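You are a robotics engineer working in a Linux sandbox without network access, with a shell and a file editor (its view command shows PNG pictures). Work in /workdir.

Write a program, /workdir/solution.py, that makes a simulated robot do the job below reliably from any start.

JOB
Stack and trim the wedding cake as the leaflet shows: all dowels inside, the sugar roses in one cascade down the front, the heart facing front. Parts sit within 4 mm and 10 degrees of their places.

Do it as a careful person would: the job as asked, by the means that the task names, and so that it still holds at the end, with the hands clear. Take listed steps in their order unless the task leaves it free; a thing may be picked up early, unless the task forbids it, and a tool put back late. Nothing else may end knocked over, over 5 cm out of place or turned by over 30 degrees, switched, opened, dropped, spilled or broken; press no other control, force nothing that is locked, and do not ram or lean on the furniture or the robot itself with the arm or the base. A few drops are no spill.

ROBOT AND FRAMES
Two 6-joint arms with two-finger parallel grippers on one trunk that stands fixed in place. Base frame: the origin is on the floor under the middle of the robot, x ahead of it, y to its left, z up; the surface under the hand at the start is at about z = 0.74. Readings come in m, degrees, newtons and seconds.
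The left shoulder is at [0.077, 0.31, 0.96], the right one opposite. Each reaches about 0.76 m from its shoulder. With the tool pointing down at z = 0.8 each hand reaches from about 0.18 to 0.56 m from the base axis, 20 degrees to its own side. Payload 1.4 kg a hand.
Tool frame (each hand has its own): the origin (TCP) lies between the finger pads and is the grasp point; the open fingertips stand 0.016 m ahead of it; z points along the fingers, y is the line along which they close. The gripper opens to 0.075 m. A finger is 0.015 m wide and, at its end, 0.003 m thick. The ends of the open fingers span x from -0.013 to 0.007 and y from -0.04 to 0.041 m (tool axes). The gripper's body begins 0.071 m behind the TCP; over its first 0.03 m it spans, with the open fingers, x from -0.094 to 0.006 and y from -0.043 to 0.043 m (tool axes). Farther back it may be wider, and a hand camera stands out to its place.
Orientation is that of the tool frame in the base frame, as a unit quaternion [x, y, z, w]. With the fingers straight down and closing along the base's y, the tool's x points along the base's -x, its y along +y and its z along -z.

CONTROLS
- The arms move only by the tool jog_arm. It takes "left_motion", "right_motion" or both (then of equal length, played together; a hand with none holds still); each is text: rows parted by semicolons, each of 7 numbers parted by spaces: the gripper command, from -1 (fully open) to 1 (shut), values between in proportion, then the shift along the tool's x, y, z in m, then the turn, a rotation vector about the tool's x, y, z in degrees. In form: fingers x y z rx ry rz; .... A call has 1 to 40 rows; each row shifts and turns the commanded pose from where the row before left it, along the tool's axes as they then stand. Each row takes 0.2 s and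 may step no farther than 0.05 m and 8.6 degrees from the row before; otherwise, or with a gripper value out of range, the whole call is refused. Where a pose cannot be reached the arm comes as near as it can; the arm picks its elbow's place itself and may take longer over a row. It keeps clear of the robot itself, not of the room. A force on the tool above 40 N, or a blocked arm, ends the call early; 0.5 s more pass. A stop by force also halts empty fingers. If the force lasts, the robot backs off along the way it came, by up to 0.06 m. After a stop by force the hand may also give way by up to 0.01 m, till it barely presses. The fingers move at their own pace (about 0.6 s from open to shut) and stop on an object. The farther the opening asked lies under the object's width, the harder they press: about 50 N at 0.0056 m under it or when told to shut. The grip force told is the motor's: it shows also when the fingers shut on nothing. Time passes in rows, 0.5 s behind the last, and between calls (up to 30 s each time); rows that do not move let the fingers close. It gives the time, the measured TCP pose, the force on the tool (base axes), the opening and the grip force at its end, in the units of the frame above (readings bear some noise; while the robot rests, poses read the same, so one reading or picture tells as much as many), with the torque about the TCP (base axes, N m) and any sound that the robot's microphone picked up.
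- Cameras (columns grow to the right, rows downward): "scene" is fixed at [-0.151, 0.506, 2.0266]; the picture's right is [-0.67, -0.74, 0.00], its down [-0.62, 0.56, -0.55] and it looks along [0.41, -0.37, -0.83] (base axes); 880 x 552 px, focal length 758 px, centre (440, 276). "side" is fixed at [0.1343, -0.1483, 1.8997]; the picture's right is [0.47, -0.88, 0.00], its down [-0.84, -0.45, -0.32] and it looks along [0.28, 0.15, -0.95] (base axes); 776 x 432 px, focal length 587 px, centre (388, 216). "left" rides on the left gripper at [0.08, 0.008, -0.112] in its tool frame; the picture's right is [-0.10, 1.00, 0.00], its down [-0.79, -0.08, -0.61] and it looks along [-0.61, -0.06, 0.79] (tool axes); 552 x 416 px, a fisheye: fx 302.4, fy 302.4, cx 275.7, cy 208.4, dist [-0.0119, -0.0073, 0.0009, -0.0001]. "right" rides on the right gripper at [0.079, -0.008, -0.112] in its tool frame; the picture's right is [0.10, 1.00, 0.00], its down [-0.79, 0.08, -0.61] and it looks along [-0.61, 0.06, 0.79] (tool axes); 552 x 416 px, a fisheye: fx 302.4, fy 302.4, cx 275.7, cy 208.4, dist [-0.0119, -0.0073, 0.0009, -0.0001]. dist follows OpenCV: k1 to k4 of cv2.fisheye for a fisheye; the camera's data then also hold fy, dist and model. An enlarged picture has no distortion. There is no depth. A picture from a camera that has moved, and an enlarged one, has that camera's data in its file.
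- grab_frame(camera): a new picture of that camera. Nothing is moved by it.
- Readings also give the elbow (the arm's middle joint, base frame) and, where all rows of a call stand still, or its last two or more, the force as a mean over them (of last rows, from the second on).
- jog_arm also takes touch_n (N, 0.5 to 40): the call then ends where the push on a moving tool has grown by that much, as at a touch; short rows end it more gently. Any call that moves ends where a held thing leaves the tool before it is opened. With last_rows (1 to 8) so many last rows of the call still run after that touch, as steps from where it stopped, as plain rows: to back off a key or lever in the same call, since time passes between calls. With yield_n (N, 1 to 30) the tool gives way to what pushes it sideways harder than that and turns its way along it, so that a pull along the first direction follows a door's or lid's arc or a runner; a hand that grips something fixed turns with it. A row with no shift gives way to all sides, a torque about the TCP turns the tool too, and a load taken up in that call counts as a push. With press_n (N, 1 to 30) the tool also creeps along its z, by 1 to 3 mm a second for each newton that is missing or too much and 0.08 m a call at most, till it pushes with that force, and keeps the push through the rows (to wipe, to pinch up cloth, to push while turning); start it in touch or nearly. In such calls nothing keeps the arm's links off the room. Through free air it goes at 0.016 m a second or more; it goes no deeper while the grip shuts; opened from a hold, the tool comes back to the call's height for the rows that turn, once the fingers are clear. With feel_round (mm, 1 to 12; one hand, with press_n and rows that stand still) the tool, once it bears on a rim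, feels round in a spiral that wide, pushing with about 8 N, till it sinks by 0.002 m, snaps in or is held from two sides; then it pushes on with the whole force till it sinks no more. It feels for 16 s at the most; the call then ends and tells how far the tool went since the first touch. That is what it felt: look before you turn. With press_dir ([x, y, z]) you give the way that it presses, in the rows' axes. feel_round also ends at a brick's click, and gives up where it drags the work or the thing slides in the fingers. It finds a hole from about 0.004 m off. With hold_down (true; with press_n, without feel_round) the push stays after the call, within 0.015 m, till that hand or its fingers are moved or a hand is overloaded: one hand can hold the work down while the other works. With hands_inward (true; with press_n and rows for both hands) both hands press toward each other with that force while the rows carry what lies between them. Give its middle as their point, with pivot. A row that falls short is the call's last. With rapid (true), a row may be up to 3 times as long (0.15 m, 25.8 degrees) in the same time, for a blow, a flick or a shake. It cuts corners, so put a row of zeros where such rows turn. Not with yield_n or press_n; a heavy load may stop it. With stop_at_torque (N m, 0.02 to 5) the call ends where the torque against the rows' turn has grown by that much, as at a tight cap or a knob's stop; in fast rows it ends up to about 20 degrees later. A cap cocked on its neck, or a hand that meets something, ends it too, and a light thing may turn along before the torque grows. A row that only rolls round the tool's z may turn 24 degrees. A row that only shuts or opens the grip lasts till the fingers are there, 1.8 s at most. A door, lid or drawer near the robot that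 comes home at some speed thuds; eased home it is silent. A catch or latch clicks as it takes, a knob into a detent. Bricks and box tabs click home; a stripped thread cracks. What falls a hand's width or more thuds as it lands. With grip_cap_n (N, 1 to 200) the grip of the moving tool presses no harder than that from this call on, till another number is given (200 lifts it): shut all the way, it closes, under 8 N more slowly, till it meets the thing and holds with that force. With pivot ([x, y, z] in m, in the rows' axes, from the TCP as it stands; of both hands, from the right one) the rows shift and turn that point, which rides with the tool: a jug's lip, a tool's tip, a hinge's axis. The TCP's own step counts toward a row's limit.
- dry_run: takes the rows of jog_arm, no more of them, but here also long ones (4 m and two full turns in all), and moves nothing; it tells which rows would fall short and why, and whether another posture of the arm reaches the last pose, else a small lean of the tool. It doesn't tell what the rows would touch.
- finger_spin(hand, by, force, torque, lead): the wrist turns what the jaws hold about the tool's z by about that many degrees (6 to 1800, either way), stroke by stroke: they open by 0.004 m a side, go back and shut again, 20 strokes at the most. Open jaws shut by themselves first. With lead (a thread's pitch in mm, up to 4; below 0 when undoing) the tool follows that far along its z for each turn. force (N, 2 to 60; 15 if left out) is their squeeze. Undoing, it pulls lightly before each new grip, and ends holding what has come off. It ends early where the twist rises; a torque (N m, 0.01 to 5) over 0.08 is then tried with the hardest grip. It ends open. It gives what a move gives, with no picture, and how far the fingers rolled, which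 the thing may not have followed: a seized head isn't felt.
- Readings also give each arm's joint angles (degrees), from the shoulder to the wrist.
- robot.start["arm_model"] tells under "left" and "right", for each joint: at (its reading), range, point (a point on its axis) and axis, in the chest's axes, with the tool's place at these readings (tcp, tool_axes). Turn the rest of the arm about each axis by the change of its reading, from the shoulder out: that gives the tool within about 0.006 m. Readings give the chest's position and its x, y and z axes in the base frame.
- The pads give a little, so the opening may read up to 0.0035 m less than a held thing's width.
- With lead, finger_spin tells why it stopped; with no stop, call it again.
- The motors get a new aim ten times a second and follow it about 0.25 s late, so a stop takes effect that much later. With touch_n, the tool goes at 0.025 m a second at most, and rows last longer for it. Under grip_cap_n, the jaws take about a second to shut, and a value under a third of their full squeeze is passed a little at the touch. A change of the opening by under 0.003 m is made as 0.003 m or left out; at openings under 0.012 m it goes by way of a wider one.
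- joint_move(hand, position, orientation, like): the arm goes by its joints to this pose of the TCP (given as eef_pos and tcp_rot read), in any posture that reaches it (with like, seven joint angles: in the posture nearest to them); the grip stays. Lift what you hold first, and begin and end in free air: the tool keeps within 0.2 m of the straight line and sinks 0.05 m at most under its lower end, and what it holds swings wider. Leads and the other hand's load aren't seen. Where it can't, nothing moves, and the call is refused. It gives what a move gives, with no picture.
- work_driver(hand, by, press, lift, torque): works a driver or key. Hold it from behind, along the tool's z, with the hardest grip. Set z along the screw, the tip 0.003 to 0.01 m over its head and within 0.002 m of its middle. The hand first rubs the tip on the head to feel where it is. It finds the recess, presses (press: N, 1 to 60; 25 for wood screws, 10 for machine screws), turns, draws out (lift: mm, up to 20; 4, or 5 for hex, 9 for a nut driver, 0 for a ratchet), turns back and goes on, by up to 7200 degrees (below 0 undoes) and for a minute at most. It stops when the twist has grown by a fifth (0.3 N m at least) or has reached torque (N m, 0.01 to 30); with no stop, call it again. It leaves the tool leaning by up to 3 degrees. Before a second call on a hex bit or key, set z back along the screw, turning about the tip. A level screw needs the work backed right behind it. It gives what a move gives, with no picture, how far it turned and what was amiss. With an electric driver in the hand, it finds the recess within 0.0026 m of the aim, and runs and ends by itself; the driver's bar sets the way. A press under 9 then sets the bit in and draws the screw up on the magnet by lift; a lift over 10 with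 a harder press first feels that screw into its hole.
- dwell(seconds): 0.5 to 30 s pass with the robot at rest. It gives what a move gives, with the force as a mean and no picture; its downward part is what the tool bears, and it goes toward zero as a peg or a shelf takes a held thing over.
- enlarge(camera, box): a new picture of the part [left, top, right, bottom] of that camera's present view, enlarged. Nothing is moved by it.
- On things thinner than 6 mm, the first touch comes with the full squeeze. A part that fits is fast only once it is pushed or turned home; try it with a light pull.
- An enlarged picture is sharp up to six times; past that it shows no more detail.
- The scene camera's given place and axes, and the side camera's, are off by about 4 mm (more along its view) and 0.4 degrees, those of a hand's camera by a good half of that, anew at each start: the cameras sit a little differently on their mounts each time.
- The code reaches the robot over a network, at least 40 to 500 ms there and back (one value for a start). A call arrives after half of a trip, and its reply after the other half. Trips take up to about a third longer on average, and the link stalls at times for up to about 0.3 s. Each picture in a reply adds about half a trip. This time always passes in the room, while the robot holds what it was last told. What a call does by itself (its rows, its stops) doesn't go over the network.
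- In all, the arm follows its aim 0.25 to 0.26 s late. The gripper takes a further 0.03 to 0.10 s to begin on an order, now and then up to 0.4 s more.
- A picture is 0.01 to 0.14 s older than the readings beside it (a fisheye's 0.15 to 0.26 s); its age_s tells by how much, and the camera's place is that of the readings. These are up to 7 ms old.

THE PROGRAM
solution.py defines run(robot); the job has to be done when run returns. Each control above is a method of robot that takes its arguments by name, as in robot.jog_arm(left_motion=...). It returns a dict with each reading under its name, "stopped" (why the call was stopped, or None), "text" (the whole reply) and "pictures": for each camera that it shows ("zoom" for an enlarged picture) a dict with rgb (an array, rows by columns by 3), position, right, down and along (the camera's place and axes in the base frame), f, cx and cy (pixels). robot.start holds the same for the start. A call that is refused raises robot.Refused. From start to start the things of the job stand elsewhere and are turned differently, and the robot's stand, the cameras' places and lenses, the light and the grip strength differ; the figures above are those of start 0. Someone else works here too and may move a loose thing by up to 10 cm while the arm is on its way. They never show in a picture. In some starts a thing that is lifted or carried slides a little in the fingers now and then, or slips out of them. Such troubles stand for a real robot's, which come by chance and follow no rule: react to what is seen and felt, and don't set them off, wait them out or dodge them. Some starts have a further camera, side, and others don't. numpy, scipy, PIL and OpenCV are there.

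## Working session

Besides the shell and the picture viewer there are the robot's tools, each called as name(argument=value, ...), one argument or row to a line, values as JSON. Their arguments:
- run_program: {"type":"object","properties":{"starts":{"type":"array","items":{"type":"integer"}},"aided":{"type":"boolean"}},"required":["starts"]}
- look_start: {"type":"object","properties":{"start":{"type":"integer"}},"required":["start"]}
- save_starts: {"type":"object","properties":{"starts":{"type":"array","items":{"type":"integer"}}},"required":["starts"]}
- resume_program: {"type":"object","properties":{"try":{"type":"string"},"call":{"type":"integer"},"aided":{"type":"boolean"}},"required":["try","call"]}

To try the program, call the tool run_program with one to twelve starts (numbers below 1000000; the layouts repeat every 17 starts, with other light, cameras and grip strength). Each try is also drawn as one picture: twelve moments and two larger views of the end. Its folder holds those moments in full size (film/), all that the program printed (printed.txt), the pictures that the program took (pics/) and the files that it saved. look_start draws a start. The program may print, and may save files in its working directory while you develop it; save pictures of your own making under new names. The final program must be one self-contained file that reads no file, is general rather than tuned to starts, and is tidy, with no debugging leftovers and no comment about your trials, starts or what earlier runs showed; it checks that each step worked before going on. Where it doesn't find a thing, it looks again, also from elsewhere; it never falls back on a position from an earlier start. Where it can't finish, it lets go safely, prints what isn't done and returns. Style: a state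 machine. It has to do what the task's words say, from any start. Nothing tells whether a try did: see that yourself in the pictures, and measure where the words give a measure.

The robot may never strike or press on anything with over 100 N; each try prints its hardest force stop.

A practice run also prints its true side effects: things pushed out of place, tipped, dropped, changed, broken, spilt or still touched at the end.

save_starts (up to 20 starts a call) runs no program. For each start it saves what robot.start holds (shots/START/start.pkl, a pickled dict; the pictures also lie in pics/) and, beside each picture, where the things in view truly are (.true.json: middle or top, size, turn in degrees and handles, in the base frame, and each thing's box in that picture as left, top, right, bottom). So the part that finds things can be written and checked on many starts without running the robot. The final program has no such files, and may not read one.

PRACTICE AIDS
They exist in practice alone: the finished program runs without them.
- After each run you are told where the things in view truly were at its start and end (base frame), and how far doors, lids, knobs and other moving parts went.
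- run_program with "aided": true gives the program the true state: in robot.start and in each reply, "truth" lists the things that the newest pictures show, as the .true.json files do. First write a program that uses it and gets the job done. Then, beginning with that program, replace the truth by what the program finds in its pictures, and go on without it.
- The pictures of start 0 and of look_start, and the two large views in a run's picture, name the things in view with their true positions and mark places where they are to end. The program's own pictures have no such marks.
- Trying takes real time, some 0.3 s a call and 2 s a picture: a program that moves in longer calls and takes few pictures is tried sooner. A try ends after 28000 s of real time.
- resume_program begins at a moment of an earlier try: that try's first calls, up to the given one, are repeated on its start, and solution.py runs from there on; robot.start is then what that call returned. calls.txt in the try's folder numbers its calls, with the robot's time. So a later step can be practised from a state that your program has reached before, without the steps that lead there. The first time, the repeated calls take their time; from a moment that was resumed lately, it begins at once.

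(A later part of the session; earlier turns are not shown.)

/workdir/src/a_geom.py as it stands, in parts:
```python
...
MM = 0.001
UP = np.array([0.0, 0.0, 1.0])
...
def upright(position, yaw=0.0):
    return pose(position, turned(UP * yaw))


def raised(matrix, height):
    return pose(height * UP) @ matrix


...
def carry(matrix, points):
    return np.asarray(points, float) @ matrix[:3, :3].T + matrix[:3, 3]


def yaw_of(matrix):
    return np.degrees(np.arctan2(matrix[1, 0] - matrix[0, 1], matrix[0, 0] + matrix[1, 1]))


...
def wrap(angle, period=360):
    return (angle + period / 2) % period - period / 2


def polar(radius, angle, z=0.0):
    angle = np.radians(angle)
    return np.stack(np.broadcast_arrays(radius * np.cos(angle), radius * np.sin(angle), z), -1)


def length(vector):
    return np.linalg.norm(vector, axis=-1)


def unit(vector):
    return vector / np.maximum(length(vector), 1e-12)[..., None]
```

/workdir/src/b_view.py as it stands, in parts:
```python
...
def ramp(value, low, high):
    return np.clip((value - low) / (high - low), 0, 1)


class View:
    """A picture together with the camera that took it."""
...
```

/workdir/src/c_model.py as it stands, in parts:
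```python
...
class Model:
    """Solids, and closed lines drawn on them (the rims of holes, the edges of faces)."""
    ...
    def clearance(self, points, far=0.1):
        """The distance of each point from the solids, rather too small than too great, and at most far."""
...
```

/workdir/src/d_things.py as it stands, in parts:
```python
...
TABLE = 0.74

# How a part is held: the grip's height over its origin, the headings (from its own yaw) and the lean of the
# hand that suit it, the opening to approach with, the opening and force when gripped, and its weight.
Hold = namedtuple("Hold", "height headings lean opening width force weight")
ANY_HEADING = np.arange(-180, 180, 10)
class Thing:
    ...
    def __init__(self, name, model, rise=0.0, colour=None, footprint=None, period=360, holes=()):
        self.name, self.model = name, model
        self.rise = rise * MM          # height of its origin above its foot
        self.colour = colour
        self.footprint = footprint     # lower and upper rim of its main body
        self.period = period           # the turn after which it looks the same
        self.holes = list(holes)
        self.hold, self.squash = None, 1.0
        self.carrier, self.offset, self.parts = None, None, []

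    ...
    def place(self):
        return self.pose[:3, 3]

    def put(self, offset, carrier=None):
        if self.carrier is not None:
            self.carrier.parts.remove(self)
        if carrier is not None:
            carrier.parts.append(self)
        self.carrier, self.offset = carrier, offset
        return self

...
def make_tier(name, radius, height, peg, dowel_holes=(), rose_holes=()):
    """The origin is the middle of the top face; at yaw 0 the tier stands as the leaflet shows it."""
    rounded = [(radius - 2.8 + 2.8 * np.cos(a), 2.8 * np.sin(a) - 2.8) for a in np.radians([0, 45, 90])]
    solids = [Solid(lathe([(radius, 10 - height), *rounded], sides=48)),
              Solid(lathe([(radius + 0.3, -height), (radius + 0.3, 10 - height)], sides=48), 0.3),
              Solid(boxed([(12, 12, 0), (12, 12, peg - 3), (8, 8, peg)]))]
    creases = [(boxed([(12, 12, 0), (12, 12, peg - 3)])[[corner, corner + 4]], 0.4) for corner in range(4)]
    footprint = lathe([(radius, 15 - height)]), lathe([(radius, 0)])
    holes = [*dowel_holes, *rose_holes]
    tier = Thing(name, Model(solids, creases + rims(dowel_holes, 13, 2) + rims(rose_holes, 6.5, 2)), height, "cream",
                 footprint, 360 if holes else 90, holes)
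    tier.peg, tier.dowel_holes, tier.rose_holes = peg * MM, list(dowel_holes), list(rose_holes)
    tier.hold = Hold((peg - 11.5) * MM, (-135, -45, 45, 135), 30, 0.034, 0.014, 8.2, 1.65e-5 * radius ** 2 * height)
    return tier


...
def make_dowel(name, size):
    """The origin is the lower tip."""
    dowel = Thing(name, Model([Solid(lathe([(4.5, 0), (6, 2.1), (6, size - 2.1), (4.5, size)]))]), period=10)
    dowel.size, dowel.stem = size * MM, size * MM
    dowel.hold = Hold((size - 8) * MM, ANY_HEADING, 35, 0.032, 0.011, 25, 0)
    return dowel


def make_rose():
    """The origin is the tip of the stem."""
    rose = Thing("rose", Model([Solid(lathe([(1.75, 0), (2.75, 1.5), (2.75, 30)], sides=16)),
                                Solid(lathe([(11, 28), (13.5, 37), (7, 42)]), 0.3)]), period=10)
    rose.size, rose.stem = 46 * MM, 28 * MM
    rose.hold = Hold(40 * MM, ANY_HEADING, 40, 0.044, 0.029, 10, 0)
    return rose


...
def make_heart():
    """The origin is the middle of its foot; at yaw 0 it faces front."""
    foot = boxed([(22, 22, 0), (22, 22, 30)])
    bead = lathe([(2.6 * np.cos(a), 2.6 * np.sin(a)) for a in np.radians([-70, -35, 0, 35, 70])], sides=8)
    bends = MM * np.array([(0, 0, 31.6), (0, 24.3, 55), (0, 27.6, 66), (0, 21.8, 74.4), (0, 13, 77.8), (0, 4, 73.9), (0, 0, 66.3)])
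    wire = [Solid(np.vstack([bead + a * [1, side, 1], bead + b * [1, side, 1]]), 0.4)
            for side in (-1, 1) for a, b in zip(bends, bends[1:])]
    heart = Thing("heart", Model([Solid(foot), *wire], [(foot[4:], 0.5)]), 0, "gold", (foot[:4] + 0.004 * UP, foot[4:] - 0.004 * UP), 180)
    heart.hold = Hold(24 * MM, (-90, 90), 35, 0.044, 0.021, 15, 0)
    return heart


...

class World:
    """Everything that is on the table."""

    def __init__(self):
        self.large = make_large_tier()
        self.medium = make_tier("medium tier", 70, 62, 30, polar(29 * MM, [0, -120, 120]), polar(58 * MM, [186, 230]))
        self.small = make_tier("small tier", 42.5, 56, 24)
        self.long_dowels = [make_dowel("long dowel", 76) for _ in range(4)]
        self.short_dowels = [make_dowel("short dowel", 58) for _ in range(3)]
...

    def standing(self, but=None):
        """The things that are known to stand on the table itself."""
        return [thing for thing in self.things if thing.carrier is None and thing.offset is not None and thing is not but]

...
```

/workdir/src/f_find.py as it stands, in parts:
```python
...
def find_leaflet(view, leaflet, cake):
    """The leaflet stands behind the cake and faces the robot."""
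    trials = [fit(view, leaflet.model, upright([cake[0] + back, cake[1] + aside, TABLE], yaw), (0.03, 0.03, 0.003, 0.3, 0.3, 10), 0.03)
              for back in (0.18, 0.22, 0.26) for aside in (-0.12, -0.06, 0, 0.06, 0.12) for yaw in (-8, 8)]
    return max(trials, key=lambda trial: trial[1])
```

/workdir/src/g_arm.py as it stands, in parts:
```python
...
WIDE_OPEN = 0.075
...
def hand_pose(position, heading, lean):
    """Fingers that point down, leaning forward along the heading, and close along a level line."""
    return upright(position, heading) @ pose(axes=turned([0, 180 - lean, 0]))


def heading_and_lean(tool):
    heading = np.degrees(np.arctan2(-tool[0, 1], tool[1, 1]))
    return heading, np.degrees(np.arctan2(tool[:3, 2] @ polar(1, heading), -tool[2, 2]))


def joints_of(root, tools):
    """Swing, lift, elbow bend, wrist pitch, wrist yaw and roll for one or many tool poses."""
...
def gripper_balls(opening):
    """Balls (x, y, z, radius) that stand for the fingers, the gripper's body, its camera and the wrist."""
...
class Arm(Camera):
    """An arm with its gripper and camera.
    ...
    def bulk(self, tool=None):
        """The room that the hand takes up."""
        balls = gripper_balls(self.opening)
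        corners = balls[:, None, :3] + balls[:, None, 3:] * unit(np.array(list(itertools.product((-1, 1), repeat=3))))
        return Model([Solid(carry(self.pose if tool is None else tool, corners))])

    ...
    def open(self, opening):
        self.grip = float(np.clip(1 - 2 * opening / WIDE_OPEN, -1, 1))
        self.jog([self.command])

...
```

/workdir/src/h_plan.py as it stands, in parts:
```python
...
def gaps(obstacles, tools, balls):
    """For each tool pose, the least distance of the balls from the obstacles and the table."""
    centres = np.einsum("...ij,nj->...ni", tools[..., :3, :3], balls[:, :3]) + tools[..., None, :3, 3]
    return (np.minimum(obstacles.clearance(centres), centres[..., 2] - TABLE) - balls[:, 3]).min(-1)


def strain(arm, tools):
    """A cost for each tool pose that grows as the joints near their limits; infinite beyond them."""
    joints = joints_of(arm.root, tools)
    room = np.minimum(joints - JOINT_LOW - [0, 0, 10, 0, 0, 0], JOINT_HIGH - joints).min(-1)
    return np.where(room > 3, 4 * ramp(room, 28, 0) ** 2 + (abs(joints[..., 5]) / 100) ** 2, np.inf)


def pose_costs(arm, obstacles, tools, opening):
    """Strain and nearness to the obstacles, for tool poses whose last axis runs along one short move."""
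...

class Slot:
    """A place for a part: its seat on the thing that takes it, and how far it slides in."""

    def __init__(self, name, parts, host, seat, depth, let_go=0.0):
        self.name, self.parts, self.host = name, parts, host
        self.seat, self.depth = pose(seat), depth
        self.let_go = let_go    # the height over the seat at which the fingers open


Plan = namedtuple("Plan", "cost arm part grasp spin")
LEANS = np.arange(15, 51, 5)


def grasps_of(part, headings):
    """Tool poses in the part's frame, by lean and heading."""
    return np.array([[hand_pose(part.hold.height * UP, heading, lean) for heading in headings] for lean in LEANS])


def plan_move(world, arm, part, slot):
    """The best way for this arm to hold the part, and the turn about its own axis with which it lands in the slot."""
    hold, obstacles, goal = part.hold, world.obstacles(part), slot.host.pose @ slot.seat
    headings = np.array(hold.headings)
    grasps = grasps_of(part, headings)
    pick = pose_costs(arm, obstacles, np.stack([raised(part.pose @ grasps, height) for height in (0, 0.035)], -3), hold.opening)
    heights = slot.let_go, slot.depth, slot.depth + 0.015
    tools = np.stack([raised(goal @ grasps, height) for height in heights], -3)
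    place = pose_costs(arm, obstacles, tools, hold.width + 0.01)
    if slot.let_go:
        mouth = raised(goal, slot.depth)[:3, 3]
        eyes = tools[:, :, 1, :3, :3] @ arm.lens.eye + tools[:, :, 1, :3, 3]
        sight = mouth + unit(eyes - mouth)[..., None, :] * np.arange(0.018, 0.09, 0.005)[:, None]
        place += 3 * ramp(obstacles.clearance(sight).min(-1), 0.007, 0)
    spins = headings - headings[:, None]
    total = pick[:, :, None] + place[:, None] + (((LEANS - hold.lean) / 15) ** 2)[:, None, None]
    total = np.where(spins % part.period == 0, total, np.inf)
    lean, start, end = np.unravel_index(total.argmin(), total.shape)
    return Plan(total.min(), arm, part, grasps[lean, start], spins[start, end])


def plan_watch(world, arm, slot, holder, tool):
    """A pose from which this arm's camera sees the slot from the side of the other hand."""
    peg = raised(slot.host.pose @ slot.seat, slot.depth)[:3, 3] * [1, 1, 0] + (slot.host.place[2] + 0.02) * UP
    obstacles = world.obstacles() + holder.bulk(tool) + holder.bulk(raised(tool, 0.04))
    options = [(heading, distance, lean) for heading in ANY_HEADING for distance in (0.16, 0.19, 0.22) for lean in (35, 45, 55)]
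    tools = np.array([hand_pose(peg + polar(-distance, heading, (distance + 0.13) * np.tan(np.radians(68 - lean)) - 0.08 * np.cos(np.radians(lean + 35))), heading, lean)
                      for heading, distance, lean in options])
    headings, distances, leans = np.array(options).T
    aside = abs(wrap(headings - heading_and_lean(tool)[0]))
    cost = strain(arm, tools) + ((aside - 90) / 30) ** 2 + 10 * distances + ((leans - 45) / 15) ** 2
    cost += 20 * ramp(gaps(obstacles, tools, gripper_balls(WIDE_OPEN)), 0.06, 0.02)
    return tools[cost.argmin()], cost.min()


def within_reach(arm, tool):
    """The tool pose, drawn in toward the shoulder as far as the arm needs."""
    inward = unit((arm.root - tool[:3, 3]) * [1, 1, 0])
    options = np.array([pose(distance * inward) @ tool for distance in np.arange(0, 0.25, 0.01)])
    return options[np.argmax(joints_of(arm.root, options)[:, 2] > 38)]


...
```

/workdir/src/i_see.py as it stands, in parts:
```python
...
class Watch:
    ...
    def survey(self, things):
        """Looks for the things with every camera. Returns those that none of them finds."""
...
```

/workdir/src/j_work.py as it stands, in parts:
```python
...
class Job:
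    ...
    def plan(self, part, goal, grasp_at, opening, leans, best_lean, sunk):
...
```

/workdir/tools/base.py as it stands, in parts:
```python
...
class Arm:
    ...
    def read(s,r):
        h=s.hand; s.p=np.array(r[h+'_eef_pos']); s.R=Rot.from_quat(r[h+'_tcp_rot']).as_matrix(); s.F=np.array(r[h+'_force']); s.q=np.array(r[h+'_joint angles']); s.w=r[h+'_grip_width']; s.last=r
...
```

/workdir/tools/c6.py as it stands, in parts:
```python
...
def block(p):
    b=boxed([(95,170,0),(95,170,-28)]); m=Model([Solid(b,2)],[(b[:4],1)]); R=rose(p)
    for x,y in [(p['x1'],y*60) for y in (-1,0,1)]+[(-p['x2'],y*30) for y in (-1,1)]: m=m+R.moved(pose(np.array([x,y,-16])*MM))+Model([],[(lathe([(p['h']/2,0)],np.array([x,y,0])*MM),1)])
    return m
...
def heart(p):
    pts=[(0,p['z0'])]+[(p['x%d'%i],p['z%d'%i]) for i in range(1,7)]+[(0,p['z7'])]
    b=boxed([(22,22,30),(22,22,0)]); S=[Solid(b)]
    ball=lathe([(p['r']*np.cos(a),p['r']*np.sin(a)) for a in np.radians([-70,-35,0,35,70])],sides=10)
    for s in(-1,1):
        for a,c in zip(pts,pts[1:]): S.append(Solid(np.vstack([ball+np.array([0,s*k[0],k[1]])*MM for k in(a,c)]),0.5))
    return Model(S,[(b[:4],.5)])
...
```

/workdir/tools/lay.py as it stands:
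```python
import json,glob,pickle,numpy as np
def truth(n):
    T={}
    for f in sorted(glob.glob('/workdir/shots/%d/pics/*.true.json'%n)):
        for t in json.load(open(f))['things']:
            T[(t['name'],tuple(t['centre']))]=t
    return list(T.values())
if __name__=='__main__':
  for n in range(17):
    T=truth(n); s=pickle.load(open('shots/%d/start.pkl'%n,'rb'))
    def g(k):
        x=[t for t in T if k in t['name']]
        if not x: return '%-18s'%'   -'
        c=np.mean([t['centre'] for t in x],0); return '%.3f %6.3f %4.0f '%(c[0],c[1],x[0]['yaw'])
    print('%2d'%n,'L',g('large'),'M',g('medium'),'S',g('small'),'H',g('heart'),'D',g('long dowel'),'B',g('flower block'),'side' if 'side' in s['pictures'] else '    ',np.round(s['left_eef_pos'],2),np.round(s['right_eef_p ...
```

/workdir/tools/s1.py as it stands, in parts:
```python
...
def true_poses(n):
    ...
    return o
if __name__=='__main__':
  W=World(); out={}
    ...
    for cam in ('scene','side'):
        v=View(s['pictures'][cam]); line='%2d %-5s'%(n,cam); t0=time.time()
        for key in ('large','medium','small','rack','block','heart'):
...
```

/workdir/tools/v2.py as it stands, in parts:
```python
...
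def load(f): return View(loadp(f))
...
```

```bash
cd /workdir; python - <<'E'
def sub(f,a,b):
    s=open(f).read(); assert s.count(a)==1,(f,a,s.count(a)); open(f,'w').write(s.replace(a,b))
f='src/h_plan.py'
s=open(f).read()
a=s.index('class Slot:'); b=s.index('Plan = namedtuple')
s=s[:a]+s[b:]; open(f,'w').write(s)
f='src/d_things.py'
sub(f,'''class World:''','''class Slot:
    """A place for a part of some kind: its seat on the host that takes it, and how far it slides to get there."""

    def __init__(self, kind, host, seat, depth, let_go=0.0):
        self.kind, self.host, self.seat, self.depth = kind, host, pose(seat), depth
        self.let_go = let_go    # the height over the seat at which the fingers open

    def __str__(self):
        return f"{self.kind} on the {self.host.name}"

    @property
    def pose(self):
        return self.host.pose @ self.seat


def hole_for(kind, part, tier, hole, guided):
    return Slot(kind, tier, hole - part.stem * UP, part.stem, part.stem - guided)


def peg_for(part, tier):
    return Slot(part.name, tier, part.rise * UP, tier.peg)


class World:''')
sub(f,'''    def standing(''','''    def leaflet_steps(self):
        """The slots in the order in which the leaflet fills them."""
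        large, medium = self.large, self.medium
        roses = [(tier, hole) for tier in (large, medium) for hole in tier.rose_holes]
        return [*(hole_for("long dowel", self.long_dowels[0], large, hole, 0.03) for hole in large.dowel_holes),
                peg_for(medium, large),
                *(hole_for("short dowel", self.short_dowels[0], medium, hole, 0.026) for hole in medium.dowel_holes),
                peg_for(self.small, medium),
                *(hole_for(colour + " rose", self.roses[0], tier, hole, 0.018)
                  for colour, (tier, hole) in zip(("blue", "pink", "blue", "pink", "blue"), roses)),
                peg_for(self.heart, self.small)]

    def spare(self, kind):
        """The parts of a kind that are not yet on the cake."""
        return [thing for thing in self.things if thing.name == kind and thing.base is not self.large]

    def standing(''')
sub('src/h_plan.py',"slot.host.pose @ slot.seat\n","slot.pose\n")
sub('src/h_plan.py',"peg = raised(slot.host.pose @ slot.seat, slot.depth)[:3, 3] * [1, 1, 0] + (slot.host.place[2] + 0.02) * UP","peg = slot.host.place + 0.02 * UP")
E
cat > tools/pl.py <<'E'
exec(open('/workdir/tools/s1.py').read().split("if __name__")[0])
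np.set_printoptions(precision=0)
class FR:
    def __init__(s,n): s.start=pickle.load(open('/workdir/shots/%d/start.pkl'%n,'rb'))
SV=pickle.load(open('/workdir/my/survey.pkl','rb'))
CAKE=[(.45,-.1),(.4,.1),(.45,-.1),(.4,-.1),(.45,-.1),(.45,-.1),(.4,-.05),(.4,.05),(.45,-.1),(.45,-.05),(.4,.05),(.45,-.1),(.45,-.1),(.4,-.05),(.45,-.05),(.5,0),(.45,0)]
def world(n):
    W=World(); R=FR(n); tp=true_poses(n); W.large.put(upright([*CAKE[n],0.85]))
    for key in ('medium','small','rack','block','heart'):
        th=getattr(W,key)
        if key in tp: th.put(upright([*tp[key][0][:2],TABLE+th.rise],tp[key][1]))
        else:
            T,q=max((SV[n,c,key] for c in('scene','side')),key=lambda x:x[1])
            if q<0.6:
                r=[t for t in truth(n) if 'rose' in t['name']]; print('block?',q,[(t['name'][:4],t['centre'],t['yaw']) for t in r])
            th.put(upright([*T[:2,3],TABLE+th.rise],yaw_of(T)))
    for r,c in zip(W.roses,'blue pink blue blue pink'.split()): r.name=c+' rose'
    fn='/workdir/my/leaf%d.npy'%n
    if not os.path.exists(fn): np.save(fn,max((find_leaflet(View(R.start['pictures'][c]),W.leaflet,W.large.place) for c in('scene','side')),key=lambda t:t[1])[0])
    W.leaflet.put(np.load(fn)); return W,[Arm(R,'left'),Arm(R,'right')]
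if __name__=='__main__':
  for n in range(17):
    W,A=world(n); line='%2d'%n; t0=time.time()
    for slot in W.leaflet_steps():
        P=min((plan_move(W,a,p,slot) for a in A for p in W.spare(slot.kind)),key=lambda p:p.cost)
        end=slot.pose@upright((0,0,0),P.spin)@P.grasp
        if 'dowel' in slot.kind: line+=' %s%.1f'%(P.arm.name[0],P.cost)
        else: line+=' |%s %s%.1f %.0f>%.0f/%.0f'%(slot.kind[0],P.arm.name[0],P.cost,heading_and_lean(P.part.pose@P.grasp)[0],*heading_and_lean(end))
        if not slot.let_go and np.isfinite(P.cost):
            T,c=plan_watch(W,A[1-A.index(P.arm)],slot,P.arm,end); line+=' w%.1f'%c
        P.part.put(slot.seat@upright((0,0,0),P.spin*(P.part is not W.medium)),slot.host)
    print(line,'%.0fs'%(time.time()-t0))
E
python tools/pl.py
```

```text
 0 l0.6 l0.0 l0.1 l0.0 |m linf 45>-135/15 l2.7 r1.9 l1.2 |s r0.0 -12>45/30 w7.6 |b r6.9 -6>-50/40 |p r4.0 -6>-30/40 |b r3.6 4>-0/45 |p r3.9 -6>10/45 |b r3.3 -16>50/45 |h r3.9 -42>90/45 w8.2 3s
 1 l0.0 l0.0 l0.0 l0.0 |m l2.1 6>45/30 w9.8 l1.9 l1.6 l1.3 |s l0.4 -62>-45/25 w7.6 |b l3.6 -22>-60/45 |p l3.5 -32>-30/40 |b l3.7 -52>-0/45 |p r4.0 18>10/45 |b r3.2 8>50/45 |h linf 102>-0/15 4s
 2 l0.6 l0.0 l0.1 l0.0 |m r0.0 51>45/30 w7.6 l2.7 r1.6 l1.2 |s r0.2 14>45/30 w7.6 |b r6.9 -15>-50/40 |p r4.0 -5>-30/40 |b r3.6 -5>0/45 |p r3.9 -5>10/45 |b r3.3 -15>50/45 |h r2.4 -11>-0/35 w8.1 3s
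 3 l0.1 l0.0 l0.0 l0.0 |m linf 116>-135/15 l1.9 r1.4 l1.2 |s r0.1 -33>45/30 w7.6 |b r6.9 -11>-50/40 |p r4.1 -1>-30/40 |b r3.6 -11>-0/45 |p r3.9 -1>10/45 |b r3.2 9>50/45 |h r2.6 -68>-0/35 w8.1 4s
 4 l0.6 l0.0 l0.1 l0.0 |m r0.5 119>45/25 w7.6 l2.7 r1.6 l1.2 |s r0.0 -25>45/30 w7.6 |b r6.9 1>-50/40 |p r4.0 -9>-30/40 |b r3.6 -9>-0/45 |p r4.0 21>10/40 |b r3.4 -39>50/40 |h r5.4 -16>90/35 w8.2 3s
 5 l0.7 l0.0 l0.1 l0.0 |m l1.3 -85>-45/40 w7.7 l2.7 r1.9 l1.2 |s r0.1 -39>45/30 w7.6 |b r6.9 -14>-50/40 |p r4.0 -4>-30/40 |b r3.6 -4>-0/45 |p r3.9 -14>10/40 |b r3.3 16>50/45 |h r2.8 58>-0/40 w8.1 3s
 6 l0.0 l0.0 l0.0 l0.0 |m l0.2 27>-45/30 w7.6 l1.9 l1.5 l1.2 |s r0.2 -53>45/30 w7.6 |b linf -166>-180/15 |p r4.3 4>-30/40 |b r3.7 -6>-0/45 |p r4.0 4>10/45 |b r3.2 4>50/45 |h r4.4 -122>-0/30 w8.2 4s
 7 l0.0 l0.0 l0.0 l0.0 |m l4.0 -39>45/30 w10.2 l1.9 l1.6 l1.3 |s r0.2 33>45/35 w7.6 |b linf 179>-180/15 |p l4.9 -21>-30/50 |b r3.8 9>-0/45 |p r4.0 9>10/45 |b r3.2 19>50/45 |h r2.4 20>90/45 w8.2 4s
 8 l0.6 l0.0 l0.1 l0.0 |m r0.2 92>45/35 w7.6 l2.7 l2.3 l1.2 |s r0.7 -50>45/30 w7.6 |b r6.9 -3>-50/40 |p r4.0 -13>-30/40 |b r3.6 -13>0/45 |p r3.9 -13>10/45 |b r3.3 -13>50/45 |h r5.5 -54>90/35 w8.2 3s
 9 l0.1 l0.0 l0.0 l0.0 |m linf 99>-135/15 l1.9 l1.6 l1.2 |s r0.4 -50>45/35 w7.6 |b linf 175>-180/15 |p r4.1 5>-30/40 |b r3.6 5>-0/45 |p r3.9 -5>10/45 |b r3.2 -15>50/45 |h r5.6 7>90/40 w8.1 4s
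10 l0.0 l0.0 l0.0 l0.0 |m l2.2 93>-45/20 w7.6 l1.9 l1.6 l1.3 |s r0.3 24>45/35 w7.6 |b l4.7 -9>-60/45 |p l3.5 -19>-30/45 |b r3.8 11>-0/45 |p r4.0 11>10/45 |b r3.2 11>50/45 |h r2.5 52>90/45 w8.2 4s
11 l0.7 l0.0 l0.1 l0.1 |m linf 72>-135/15 l2.7 r1.7 l1.2 |s r0.2 -48>45/30 w7.6 |b r6.9 2>-50/40 |p r4.0 -8>-30/40 |b r3.6 -8>0/45 |p r3.9 2>10/45 |b r3.3 -18>50/45 |h r4.6 -93>90/45 w8.2 3s
12 l0.6 l0.0 l0.1 l0.0 |m linf 52>-135/15 l2.7 l2.3 l1.2 |s r0.2 -46>45/30 w7.6 |b r6.9 -17>-50/40 |p r4.0 -7>-30/40 |b r3.6 -17>0/45 |p r3.9 -7>10/45 |b r3.3 13>50/45 |h r3.9 -19>90/45 w8.2 3s
13 l0.0 l0.0 l0.0 l0.0 |m r4.6 134>-45/25 w10.2 l1.9 r1.5 l1.2 |s r0.1 -2>45/30 w7.6 |b linf 170>-180/15 |p r4.3 0>-30/40 |b r3.7 10>0/45 |p r4.0 -20>10/40 |b r3.4 -30>50/40 |h r3.2 -93>-0/40 w8.2 4s
14 l0.1 l0.0 l0.0 l0.0 |m l0.5 51>-45/35 w7.6 l1.9 l1.6 l1.2 |s linf 145>-135/15 |b linf -179>-180/15 |p r4.1 1>-30/40 |b r3.6 11>-0/45 |p r4.0 -9>10/40 |b r3.2 11>50/45 |h r3.5 -55>90/45 w8.1 4s
15 l0.2 l0.0 l0.0 l0.0 |m l0.4 -64>-45/35 w7.6 l1.9 l1.6 l1.3 |s l0.6 -50>-45/40 w7.6 |b l4.4 -41>-60/50 |p r4.2 9>-20/45 |b r3.6 -1>0/45 |p r3.9 9>10/45 |b r3.2 -1>50/45 |h r6.0 -94>-0/45 w8.7 3s
16 l0.0 l0.0 l0.0 l0.0 |m linf 64>-135/15 l1.9 l1.6 l1.3 |s r0.6 -7>45/35 w7.6 |b linf -174>-180/15 |p r4.3 6>-20/45 |b r3.6 -4>0/45 |p r4.0 -4>10/45 |b r3.2 6>50/45 |h r2.4 4>-0/40 w8.7 4s
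```

```bash
cd /workdir; python - <<'E'
def sub(f,a,b):
    s=open(f).read(); assert s.count(a)==1,(f,a,s.count(a)); open(f,'w').write(s.replace(a,b))
f='src/d_things.py'
sub(f,'''# How a part is held: the grip's height over its origin, the headings (from its own yaw) and the lean of the
# hand that suit it, the opening to approach with, the opening and force when gripped, and its weight.
Hold = namedtuple("Hold", "height headings lean opening width force weight")''','''# How a part is held: the TCP's height over its origin and distance short of its axis; the headings (from its
# own yaw) and the lean of the hand that suit it; the opening to approach with; the opening and force of the grip.
Hold = namedtuple("Hold", "height short headings lean opening width force")''')
sub(f,"Hold((peg - 11.5) * MM, (-135, -45, 45, 135), 30, 0.034, 0.014, 8.2, 1.65e-5 * radius ** 2 * height)","Hold((peg - 11.5) * MM, 0, (-135, -45, 45, 135), 30, 0.034, 0.014, 8.2)\n    tier.weight = 1.65e-5 * radius ** 2 * height")
sub(f,"Hold((size - 8) * MM, ANY_HEADING, 35, 0.032, 0.011, 25, 0)","Hold((size - 8) * MM, 0, ANY_HEADING, 35, 0.032, 0.011, 25)")
sub(f,"Hold(40 * MM, ANY_HEADING, 40, 0.044, 0.029, 10, 0)","Hold(47 * MM, 6 * MM, ANY_HEADING, 40, 0.044, 0.029, 10)")
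sub(f,"Hold(24 * MM, (-90, 90), 35, 0.044, 0.021, 15, 0)","Hold(24 * MM, 0, (-90, 90), 35, 0.044, 0.021, 15)")
sub(f,"self.hold, self.squash = None, 1.0","self.hold, self.weight, self.squash = None, 0.0, 1.0")
sub(f,'''    def __init__(self, kind, host, seat, depth, let_go=0.0):
        self.kind, self.host, self.seat, self.depth = kind, host, pose(seat), depth
''','''    def __init__(self, kind, host, seat, depth=0.0, let_go=0.0):
        self.kind, self.host, self.seat, self.depth = kind, host, seat, depth
''')
sub(f,"return self.host.pose @ self.seat","return self.seat if self.host is None else self.host.pose @ self.seat")
sub(f,"Slot(kind, tier, hole - part.stem * UP,","Slot(kind, tier, pose(hole - part.stem * UP),")
sub(f,"tier, part.rise * UP, tier.peg)","tier, pose(part.rise * UP), tier.peg)")
f='src/h_plan.py'
s=open(f).read()
a=s.index('Plan = namedtuple'); b=s.index('def within_reach')
s=s[:a]+'''Plan = namedtuple("Plan", "cost arm part slot grasp spin")
LEANS = np.arange(15, 71, 5)


def plan_move(world, arm, part, slot):
    """The best way for this arm to hold the part, and the turn about its own axis with which it lands in the slot."""
    hold, obstacles = part.hold, world.obstacles(part)
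    headings = np.array(hold.headings)
    grasps = np.array([[hand_pose(polar(-hold.short, heading, hold.height), heading, lean) for heading in headings] for lean in LEANS])
    pick = pose_costs(arm, obstacles, np.stack([raised(part.pose @ grasps, height) for height in (0, 0.03)], -3), hold.opening)
    tools = np.stack([raised(slot.pose @ grasps, height) for height in (slot.let_go, slot.depth, slot.depth + 0.015)], -3)
    place = pose_costs(arm, obstacles, tools, hold.width + 0.01)
    if slot.let_go:
        mouth = slot.pose[:3, 3] + slot.depth * UP
        eyes = tools[:, :, 1, :3, :3] @ arm.lens.eye + tools[:, :, 1, :3, 3]
        sight = mouth + unit(eyes - mouth)[..., None, :] * np.arange(0.024, 0.09, 0.005)[:, None]
        place += 3 * ramp(obstacles.clearance(sight).min(-1), 0.005, 0)
    spins = headings - headings[:, None]
    total = pick[:, :, None] + place[:, None] + (((LEANS - hold.lean) / 18) ** 2)[:, None, None]
    total = np.where(spins % part.period == 0, total, np.inf)
    lean, start, end = np.unravel_index(total.argmin(), total.shape)
    return Plan(total.min(), arm, part, slot, grasps[lean, start], spins[start, end])


def best_move(world, arms, parts, slot):
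    return min((plan_move(world, arm, part, slot) for arm in arms for part in parts), key=lambda plan: plan.cost)


def free_spots(world, part):
    """Upright poses on the table for the part, place by place, beginning where it is."""
    obstacles = world.obstacles(part)
    grid = np.array([(x, y, TABLE + 0.015) for x in np.arange(0.26, 0.55, 0.07) for y in np.arange(-0.42, 0.43, 0.07)])
    grid = grid[obstacles.clearance(grid, 0.2) > length(part.footprint[0][:, :2]).max() + 0.045]
    for x, y, _ in [part.place, *grid[np.argsort(length(grid - part.place))]]:
        yield [Slot(part.name, None, upright([x, y, TABLE + part.rise], yaw)) for yaw in range(0, part.period, 15)]


def plan_detour(world, arms, part, slot, stops, limit):
    """The first leg of a way by a stop from which the part can be taken up better, or None.

    stops: groups of slots, the most welcome first. The search ends when a way costs less than half the limit.
    """
    home, best = (part.offset, part.carrier), None
    for extra, group in enumerate(stops):
        for stop in group:
            part.put(stop.seat, stop.host)
            onward = best_move(world, arms, [part], slot).cost + 0.03 * extra
            part.put(*home)
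            if onward < limit:
                first = best_move(world, arms, [part], stop)
                if onward + first.cost < limit:
                    best, limit = first, onward + first.cost
        if best is not None and limit < 1 + 0.2 * extra:
            break
    return best


def plan_watch(world, arm, slot, holder, tool):
    """A pose from which this arm's camera sees the slot's peg from the side while the other hand works there."""
    peg = slot.host.place + 0.02 * UP
    obstacles = world.obstacles() + holder.bulk(tool) + holder.bulk(raised(tool, 0.04))
    options = np.array(list(itertools.product(ANY_HEADING, (0.3, 0.33, 0.36), (35, 45, 55))))
    tools = []
    for heading, distance, lean in options:
        tool_at_origin = hand_pose((0, 0, 0), heading, lean)
        eye = peg + polar(-distance, heading, distance * np.tan(np.radians(68 - lean)))
        tools.append(pose(eye - carry(tool_at_origin, arm.lens.eye)) @ tool_at_origin)
    tools = np.array(tools)
    headings, distances, leans = options.T
    aside = abs(wrap(headings - heading_and_lean(tool)[0]))
    cost = strain(arm, tools) + ((aside - 90) / 30) ** 2 + 10 * (distances - 0.3) + ((leans - 45) / 15) ** 2
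    cost += 20 * ramp(gaps(obstacles, tools, gripper_balls(WIDE_OPEN)), 0.055, 0.015)
    return tools[cost.argmin()], cost.min()


'''+s[b:]
open(f,'w').write(s)
f='tools/pl.py'
s=open(f).read()
s=s[:s.index("if __name__=='__main__'")]+'''if __name__=='__main__':
  for n in map(int,sys.argv[1:]) if len(sys.argv)>1 else range(17):
    W,A=world(n); line='%2d'%n; t0=time.time(); S=W.leaflet_steps()
    for a in A: a.opening=0.014
    for slot in S:
      for leg in range(2):
        P=best_move(W,A,W.spare(slot.kind) if leg==0 else [P.part],slot); c=P.cost
        if P.cost>3 and leg==0 and 'dowel' not in slot.kind:
            stops=free_spots(W,P.part) if not slot.let_go else [[s for s in S[S.index(slot)+1:] if s.kind==slot.kind and s.host is slot.host]]
            P=plan_detour(W,A,P.part,slot,stops,min(P.cost-1.5,20)) or P
        end=P.slot.pose@upright((0,0,0),P.spin)@P.grasp
        if 'dowel' in slot.kind: line+=' %s%.1f'%(P.arm.name[0],P.cost)
        else: line+=' |%s %s%.1f %.0f>%.0f/%.0f'%(slot.kind[0] if P.slot is slot else '(%.0f %s)'%(c,(P.slot.pose[:2,3]-P.part.place[:2])*100),P.arm.name[0],P.cost,heading_and_lean(P.part.pose@P.grasp)[0],*heading_and_lean(end))
        if not slot.let_go and np.isfinite(P.cost) and P.slot is slot:
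            T,c=plan_watch(W,A[1-A.index(P.arm)],slot,P.arm,end); line+=' w%.1f@%.0f'%(c,heading_and_lean(T)[0])
        P.part.put(P.slot.seat,P.slot.host)
        if P.slot is slot: break
    print(line,'%.0fs'%(time.time()-t0))
'''
open(f,'w').write(s)
E
python tools/pl.py
```

```text
 0 l0.5 l0.0 l0.1 l0.0 |(inf [0. 0.]) l0.6 45>-60/30 |m l0.5 30>-45/40 w3.6@40 l2.2 r1.6 l1.2 |s r0.0 -12>45/30 w3.5@-50 |b r3.2 -6>-40/40 |p r1.2 -6>-20/40 |b r0.8 4>-0/40 |p r1.0 -6>10/40 |b r0.7 -16>50/40 |h r3.7 -42>90/45 w4.1@-20 11s
 1 l0.0 l0.0 l0.0 l0.0 |m l2.1 6>45/30 w5.6@100 l1.7 l1.5 l1.3 |s r0.3 28>45/40 w3.6@-40 |b l0.9 -52>-60/45 |p l0.7 -32>-30/40 |b l1.0 -12>0/45 |p r1.2 18>10/40 |b r0.6 8>50/40 |(8 [0. 0.]) r2.9 -78>-0/35 |h r2.7 -0>90/45 w4.1@-20 12s
 2 l0.4 l0.0 l0.1 l0.0 |m r0.0 51>45/30 w3.5@-50 l2.2 r1.5 l1.2 |s r0.2 14>45/30 w3.5@-50 |b r3.2 -15>-40/40 |p r1.2 -5>-20/40 |b r0.8 -5>0/40 |p r1.0 -5>10/40 |b r0.7 -15>50/40 |h r5.3 -11>90/50 w4.1@-20 10s
 3 l0.1 l0.0 l0.0 l0.0 |(inf [0. 0.]) l0.6 -64>30/30 |m r0.2 30>45/35 w3.5@-50 l1.8 r1.3 l1.2 |s r0.1 -33>45/30 w3.5@-50 |b r3.5 -11>-40/40 |p r1.4 -1>-20/40 |b r0.9 -11>-0/40 |p r1.0 -1>10/40 |b r0.7 9>50/40 |h r3.5 -68>90/45 w4.3@-20 11s
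 4 l0.4 l0.0 l0.1 l0.0 |m r0.5 119>45/25 w3.5@-50 l2.2 r1.5 l1.2 |s r0.0 -25>45/30 w3.5@-50 |b r3.2 1>-40/40 |p r1.2 -9>-20/40 |b r0.8 -9>-0/40 |p r1.1 -29>10/40 |b r0.8 -39>50/40 |h r5.4 -16>90/35 w4.1@-20 10s
 5 l0.4 l0.0 l0.1 l0.0 |m l1.1 -85>-45/40 w3.6@40 l2.2 r1.6 l1.2 |s r0.1 -39>45/30 w3.5@-50 |b r3.2 -14>-40/40 |p r1.2 -4>-20/40 |b r0.8 -4>-0/40 |p r1.0 -14>10/40 |b r0.8 16>50/40 |h r4.3 58>90/45 w4.1@-20 10s
 6 l0.0 l0.0 l0.0 l0.0 |m l0.2 27>-45/30 w3.5@40 l1.7 l1.4 l1.2 |s r0.2 -53>45/30 w3.5@-50 |b r5.2 -6>-40/40 |p r1.4 4>-20/40 |b r0.9 -6>-0/40 |p r1.1 4>10/40 |b r0.7 4>50/40 |h r5.5 -122>90/35 w4.2@-20 13s
 7 l0.0 l0.0 l0.0 l0.0 |(4 [0. 0.]) l0.4 -39>45/30 |m l0.2 -45>-45/30 w3.5@50 l1.7 l1.5 l1.2 |s r0.1 33>45/35 w3.5@-40 |b l2.8 -51>-60/60 |p l1.7 -31>-30/50 |b r1.0 19>0/40 |p r1.1 9>10/40 |b r0.6 9>50/40 |h r2.3 20>90/45 w4.1@-20 7s
 8 l0.4 l0.0 l0.1 l0.0 |m r0.2 92>45/35 w3.5@-50 l2.2 l2.1 l1.2 |s r0.7 -50>45/30 w3.5@-50 |b r3.2 -3>-40/40 |p r1.2 -13>-20/40 |b r0.8 -13>0/40 |p r1.0 -13>10/40 |b r0.7 -13>50/40 |h r5.5 -54>90/35 w4.1@-20 10s
 9 l0.1 l0.0 l0.0 l0.0 |(inf [0. 0.]) l1.1 -81>45/25 |m l0.4 -45>-45/35 w3.5@40 l1.8 l1.6 l1.2 |s r0.3 -50>45/35 w3.5@-40 |b r5.3 5>-40/40 |p r1.3 5>-20/40 |b r0.9 -5>-0/40 |p r1.0 -5>10/40 |b r0.7 -15>50/40 |h r5.5 7>90/40 w4.0@-20 14s
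10 l0.0 l0.0 l0.0 l0.0 |m l2.1 93>-45/20 w3.5@50 l1.7 l1.5 l1.2 |s r0.3 24>45/35 w3.5@-40 |b l1.5 -49>-60/50 |p l0.8 -19>-30/45 |b r1.0 11>-0/40 |p r1.1 21>10/40 |b r0.6 31>50/40 |h r2.4 52>90/45 w4.1@-20 6s
11 l0.4 l0.0 l0.1 l0.1 |(inf [-2. -8.]) l1.3 72>-75/25 |m r0.2 105>45/30 w3.5@-50 l2.2 r1.5 l1.2 |s r0.2 -48>45/30 w3.5@-50 |b r3.2 2>-40/40 |p r1.2 -8>-20/40 |b r0.8 -8>0/40 |p r1.0 2>10/40 |b r0.7 -18>50/40 |h r4.5 -93>90/45 w4.1@-20 13s
12 l0.4 l0.0 l0.1 l0.0 |(inf [-6.  2.]) l1.0 52>-75/30 |m r0.2 105>45/30 w3.5@-50 l2.2 r2.0 l1.2 |s r0.2 -46>45/30 w3.5@-50 |b r3.2 -17>-40/40 |p r1.2 -7>-20/40 |b r0.8 -17>0/40 |p r1.0 -7>10/40 |b r0.7 13>50/40 |h r3.8 -19>90/45 w4.1@-20 12s
13 l0.0 l0.0 l0.0 l0.0 |(5 [0. 0.]) r0.9 134>15/25 |m r0.2 105>45/25 w3.5@-50 l1.7 l1.4 l1.2 |s r0.1 -2>45/30 w3.5@-50 |b l3.2 -60>-60/60 |p r1.4 0>-20/40 |b r0.9 -10>-0/40 |p r1.1 -20>10/40 |b r0.7 10>50/40 |h r3.4 -93>90/45 w4.2@-20 11s
14 l0.1 l0.0 l0.0 l0.0 |m l0.5 51>-45/35 w3.5@40 l1.8 l1.6 l1.2 |s r10.8 -35>45/70 w3.5@-40 |b r5.3 11>-40/40 |p r1.3 1>-20/40 |b r0.9 1>-0/40 |p r1.1 -19>10/40 |b r0.7 21>50/40 |h r3.3 -55>90/45 w4.0@-20 14s
15 l0.1 l0.0 l0.0 l0.0 |m l0.4 -64>-45/35 w3.5@40 l1.8 l1.5 l1.2 |s l0.4 -50>-45/40 w3.5@40 |b l1.4 -41>-60/50 |p l1.2 -51>-30/50 |b r0.9 -1>0/40 |p r1.0 9>10/40 |b r0.7 -1>50/40 |h linf 86>-90/15 8s
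16 l0.0 l0.0 l0.0 l0.0 |(inf [0. 0.]) l0.7 64>-45/30 |m l0.3 45>-45/30 w3.5@40 l1.7 l1.6 l1.2 |s r0.5 -7>45/35 w3.5@-40 |(7 [-19.  23.]) r0.9 6>-0/40 |b l3.4 -10>-60/45 |p r1.4 6>-20/40 |b r0.9 -4>0/40 |p r1.1 -4>10/40 |b r0.7 -4>50/40 |h r3.1 4>90/45 w3.9@-10 11s
```

```bash
cd /workdir; sed -i 's/Hold(24 \* MM, 0, (-90, 90), 35,/Hold(29 * MM, 4 * MM, (-90, 90), 40,/' src/d_things.py; sed -i 's/slot.depth + 0.015)\], -3)/slot.depth + 0.01)], -3)/' src/h_plan.py; python tools/pl.py 15 1 4; cat > /tmp/t.py <<'E'
exec(open('/workdir/tools/pl.py').read().split("if __name__=='__main__'")[0])
W,A=world(0); S=W.leaflet_steps(); slot=S[4]; tool=slot.pose@hand_pose([0,0,0.018],-45,40)
A[0].opening=0.014
T,c=plan_watch(W,A[1],slot,A[0],tool); print(T[:3,3]*1000,heading_and_lean(T),joints_of(A[1].root,T),strain(A[1],T),gaps(W.obstacles(),T,gripper_balls(.075)),gaps(A[0].bulk(tool),T,gripper_balls(.075)))
E
python /tmp/t.py
```

```text
15 l0.1 l0.0 l0.0 l0.0 |m l0.4 -64>-45/35 w3.5@40 l1.8 l1.5 l1.2 |s l0.4 -50>-45/40 w3.5@40 |b l1.4 -41>-60/50 |p l1.2 -51>-30/50 |b r0.9 -1>0/40 |p r1.0 9>10/40 |b r0.7 -1>50/40 |h linf 86>-90/15 8s
 1 l0.0 l0.0 l0.0 l0.0 |m l1.9 6>45/30 w5.6@100 l1.7 l1.5 l1.3 |s l0.3 -62>-45/25 w3.5@50 |b l0.9 -52>-60/45 |p l0.7 -32>-30/40 |b l1.0 -12>0/45 |p r1.2 18>10/40 |b r0.6 8>50/40 |(5 [0. 0.]) r1.1 -78>-0/35 |h r1.3 -0>90/45 w4.1@-20 8s
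 4 l0.4 l0.0 l0.0 l0.0 |m r0.5 119>45/25 w3.5@-50 l2.1 r1.5 l1.2 |s r0.0 -25>45/30 w3.5@-50 |b r3.1 1>-40/40 |p r1.2 -9>-20/40 |b r0.8 -9>-0/40 |p r1.1 -29>10/40 |b r0.8 -39>50/40 |h r4.1 -16>90/35 w4.1@-20 10s
[ 319. -200.  975.] (np.float64(40.0), np.float64(45.0)) [ 13. -28. 121.  45.  19. -20.] 0.039584159999764924 0.048 0.048
```

```bash
cd /workdir; sed -i 's/gripper_balls(WIDE_OPEN)), 0.055, 0.015)/gripper_balls(WIDE_OPEN)), 0.045, 0.01)/' src/h_plan.py; cat > /tmp/t.py <<'E'
exec(open('/workdir/tools/pl.py').read().split("if __name__=='__main__'")[0])
W,A=world(15); S=W.leaflet_steps(); print(W.block.place*1000,A[1].root*1000,A[0].root*1000)
for s in S[:-1]: W.spare(s.kind)[0].put(s.seat,s.host)
slot=S[-1]
for l in (40,45,50,55,60):
    T=raised(slot.pose@hand_pose(polar(-.004,90,.029),90,l),.034); print(l,joints_of(A[1].root,T),strain(A[1],T), 'pick gap %.1f'%(1000*gaps(Model(),upright([.4,-.4,.74])@hand_pose(polar(-.004,90,.029),90,l),gripper_balls(.044))))
for l in (20,30,40):
  for h in (-90,90):
    T=W.heart.pose@hand_pose(polar(-.004,h,.029),h,l); print(l,h,joints_of(A[1].root,T),strain(A[1],T),gaps(W.obstacles(W.heart),T,gripper_balls(.044)))
E
python /tmp/t.py
```

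```text
[ 474. -265.  768.] [  60. -300.  960.] [ 60. 300. 960.]
40 [ 27.  57.   0. 103.  35. -57.] inf pick gap 12.9
45 [ 25.  57.   0. 100.  40. -56.] inf pick gap 13.4
50 [ 24.  50.  15.  89.  44. -55.] inf pick gap 11.5
55 [ 23.  43.  30.  78.  49. -54.] 1.6480237325182805 pick gap -0.8
60 [ 22.  39.  40.  69.  54. -52.] 0.46881388600133106 pick gap -13.0
20 -90 [ -16.   84.    0.  100.   20. -103.] inf 0.011912797207471515
20 90 [-12.  73.  22.  82. -20.  82.] 3.623976497462624 0.011912797207471515
30 -90 [ -19.   85.    0.  104.   29. -107.] inf 0.012143593539449049
30 90 [ -9.  72.  26.  80. -30.  85.] 2.811623278060638 0.012143593539449049
40 -90 [ -22.   86.    0.  108.   38. -113.] inf 0.012886563251977123
40 90 [ -6.  73.  26.  80. -40.  88.] 2.7307923672383807 0.012886563251977123
```

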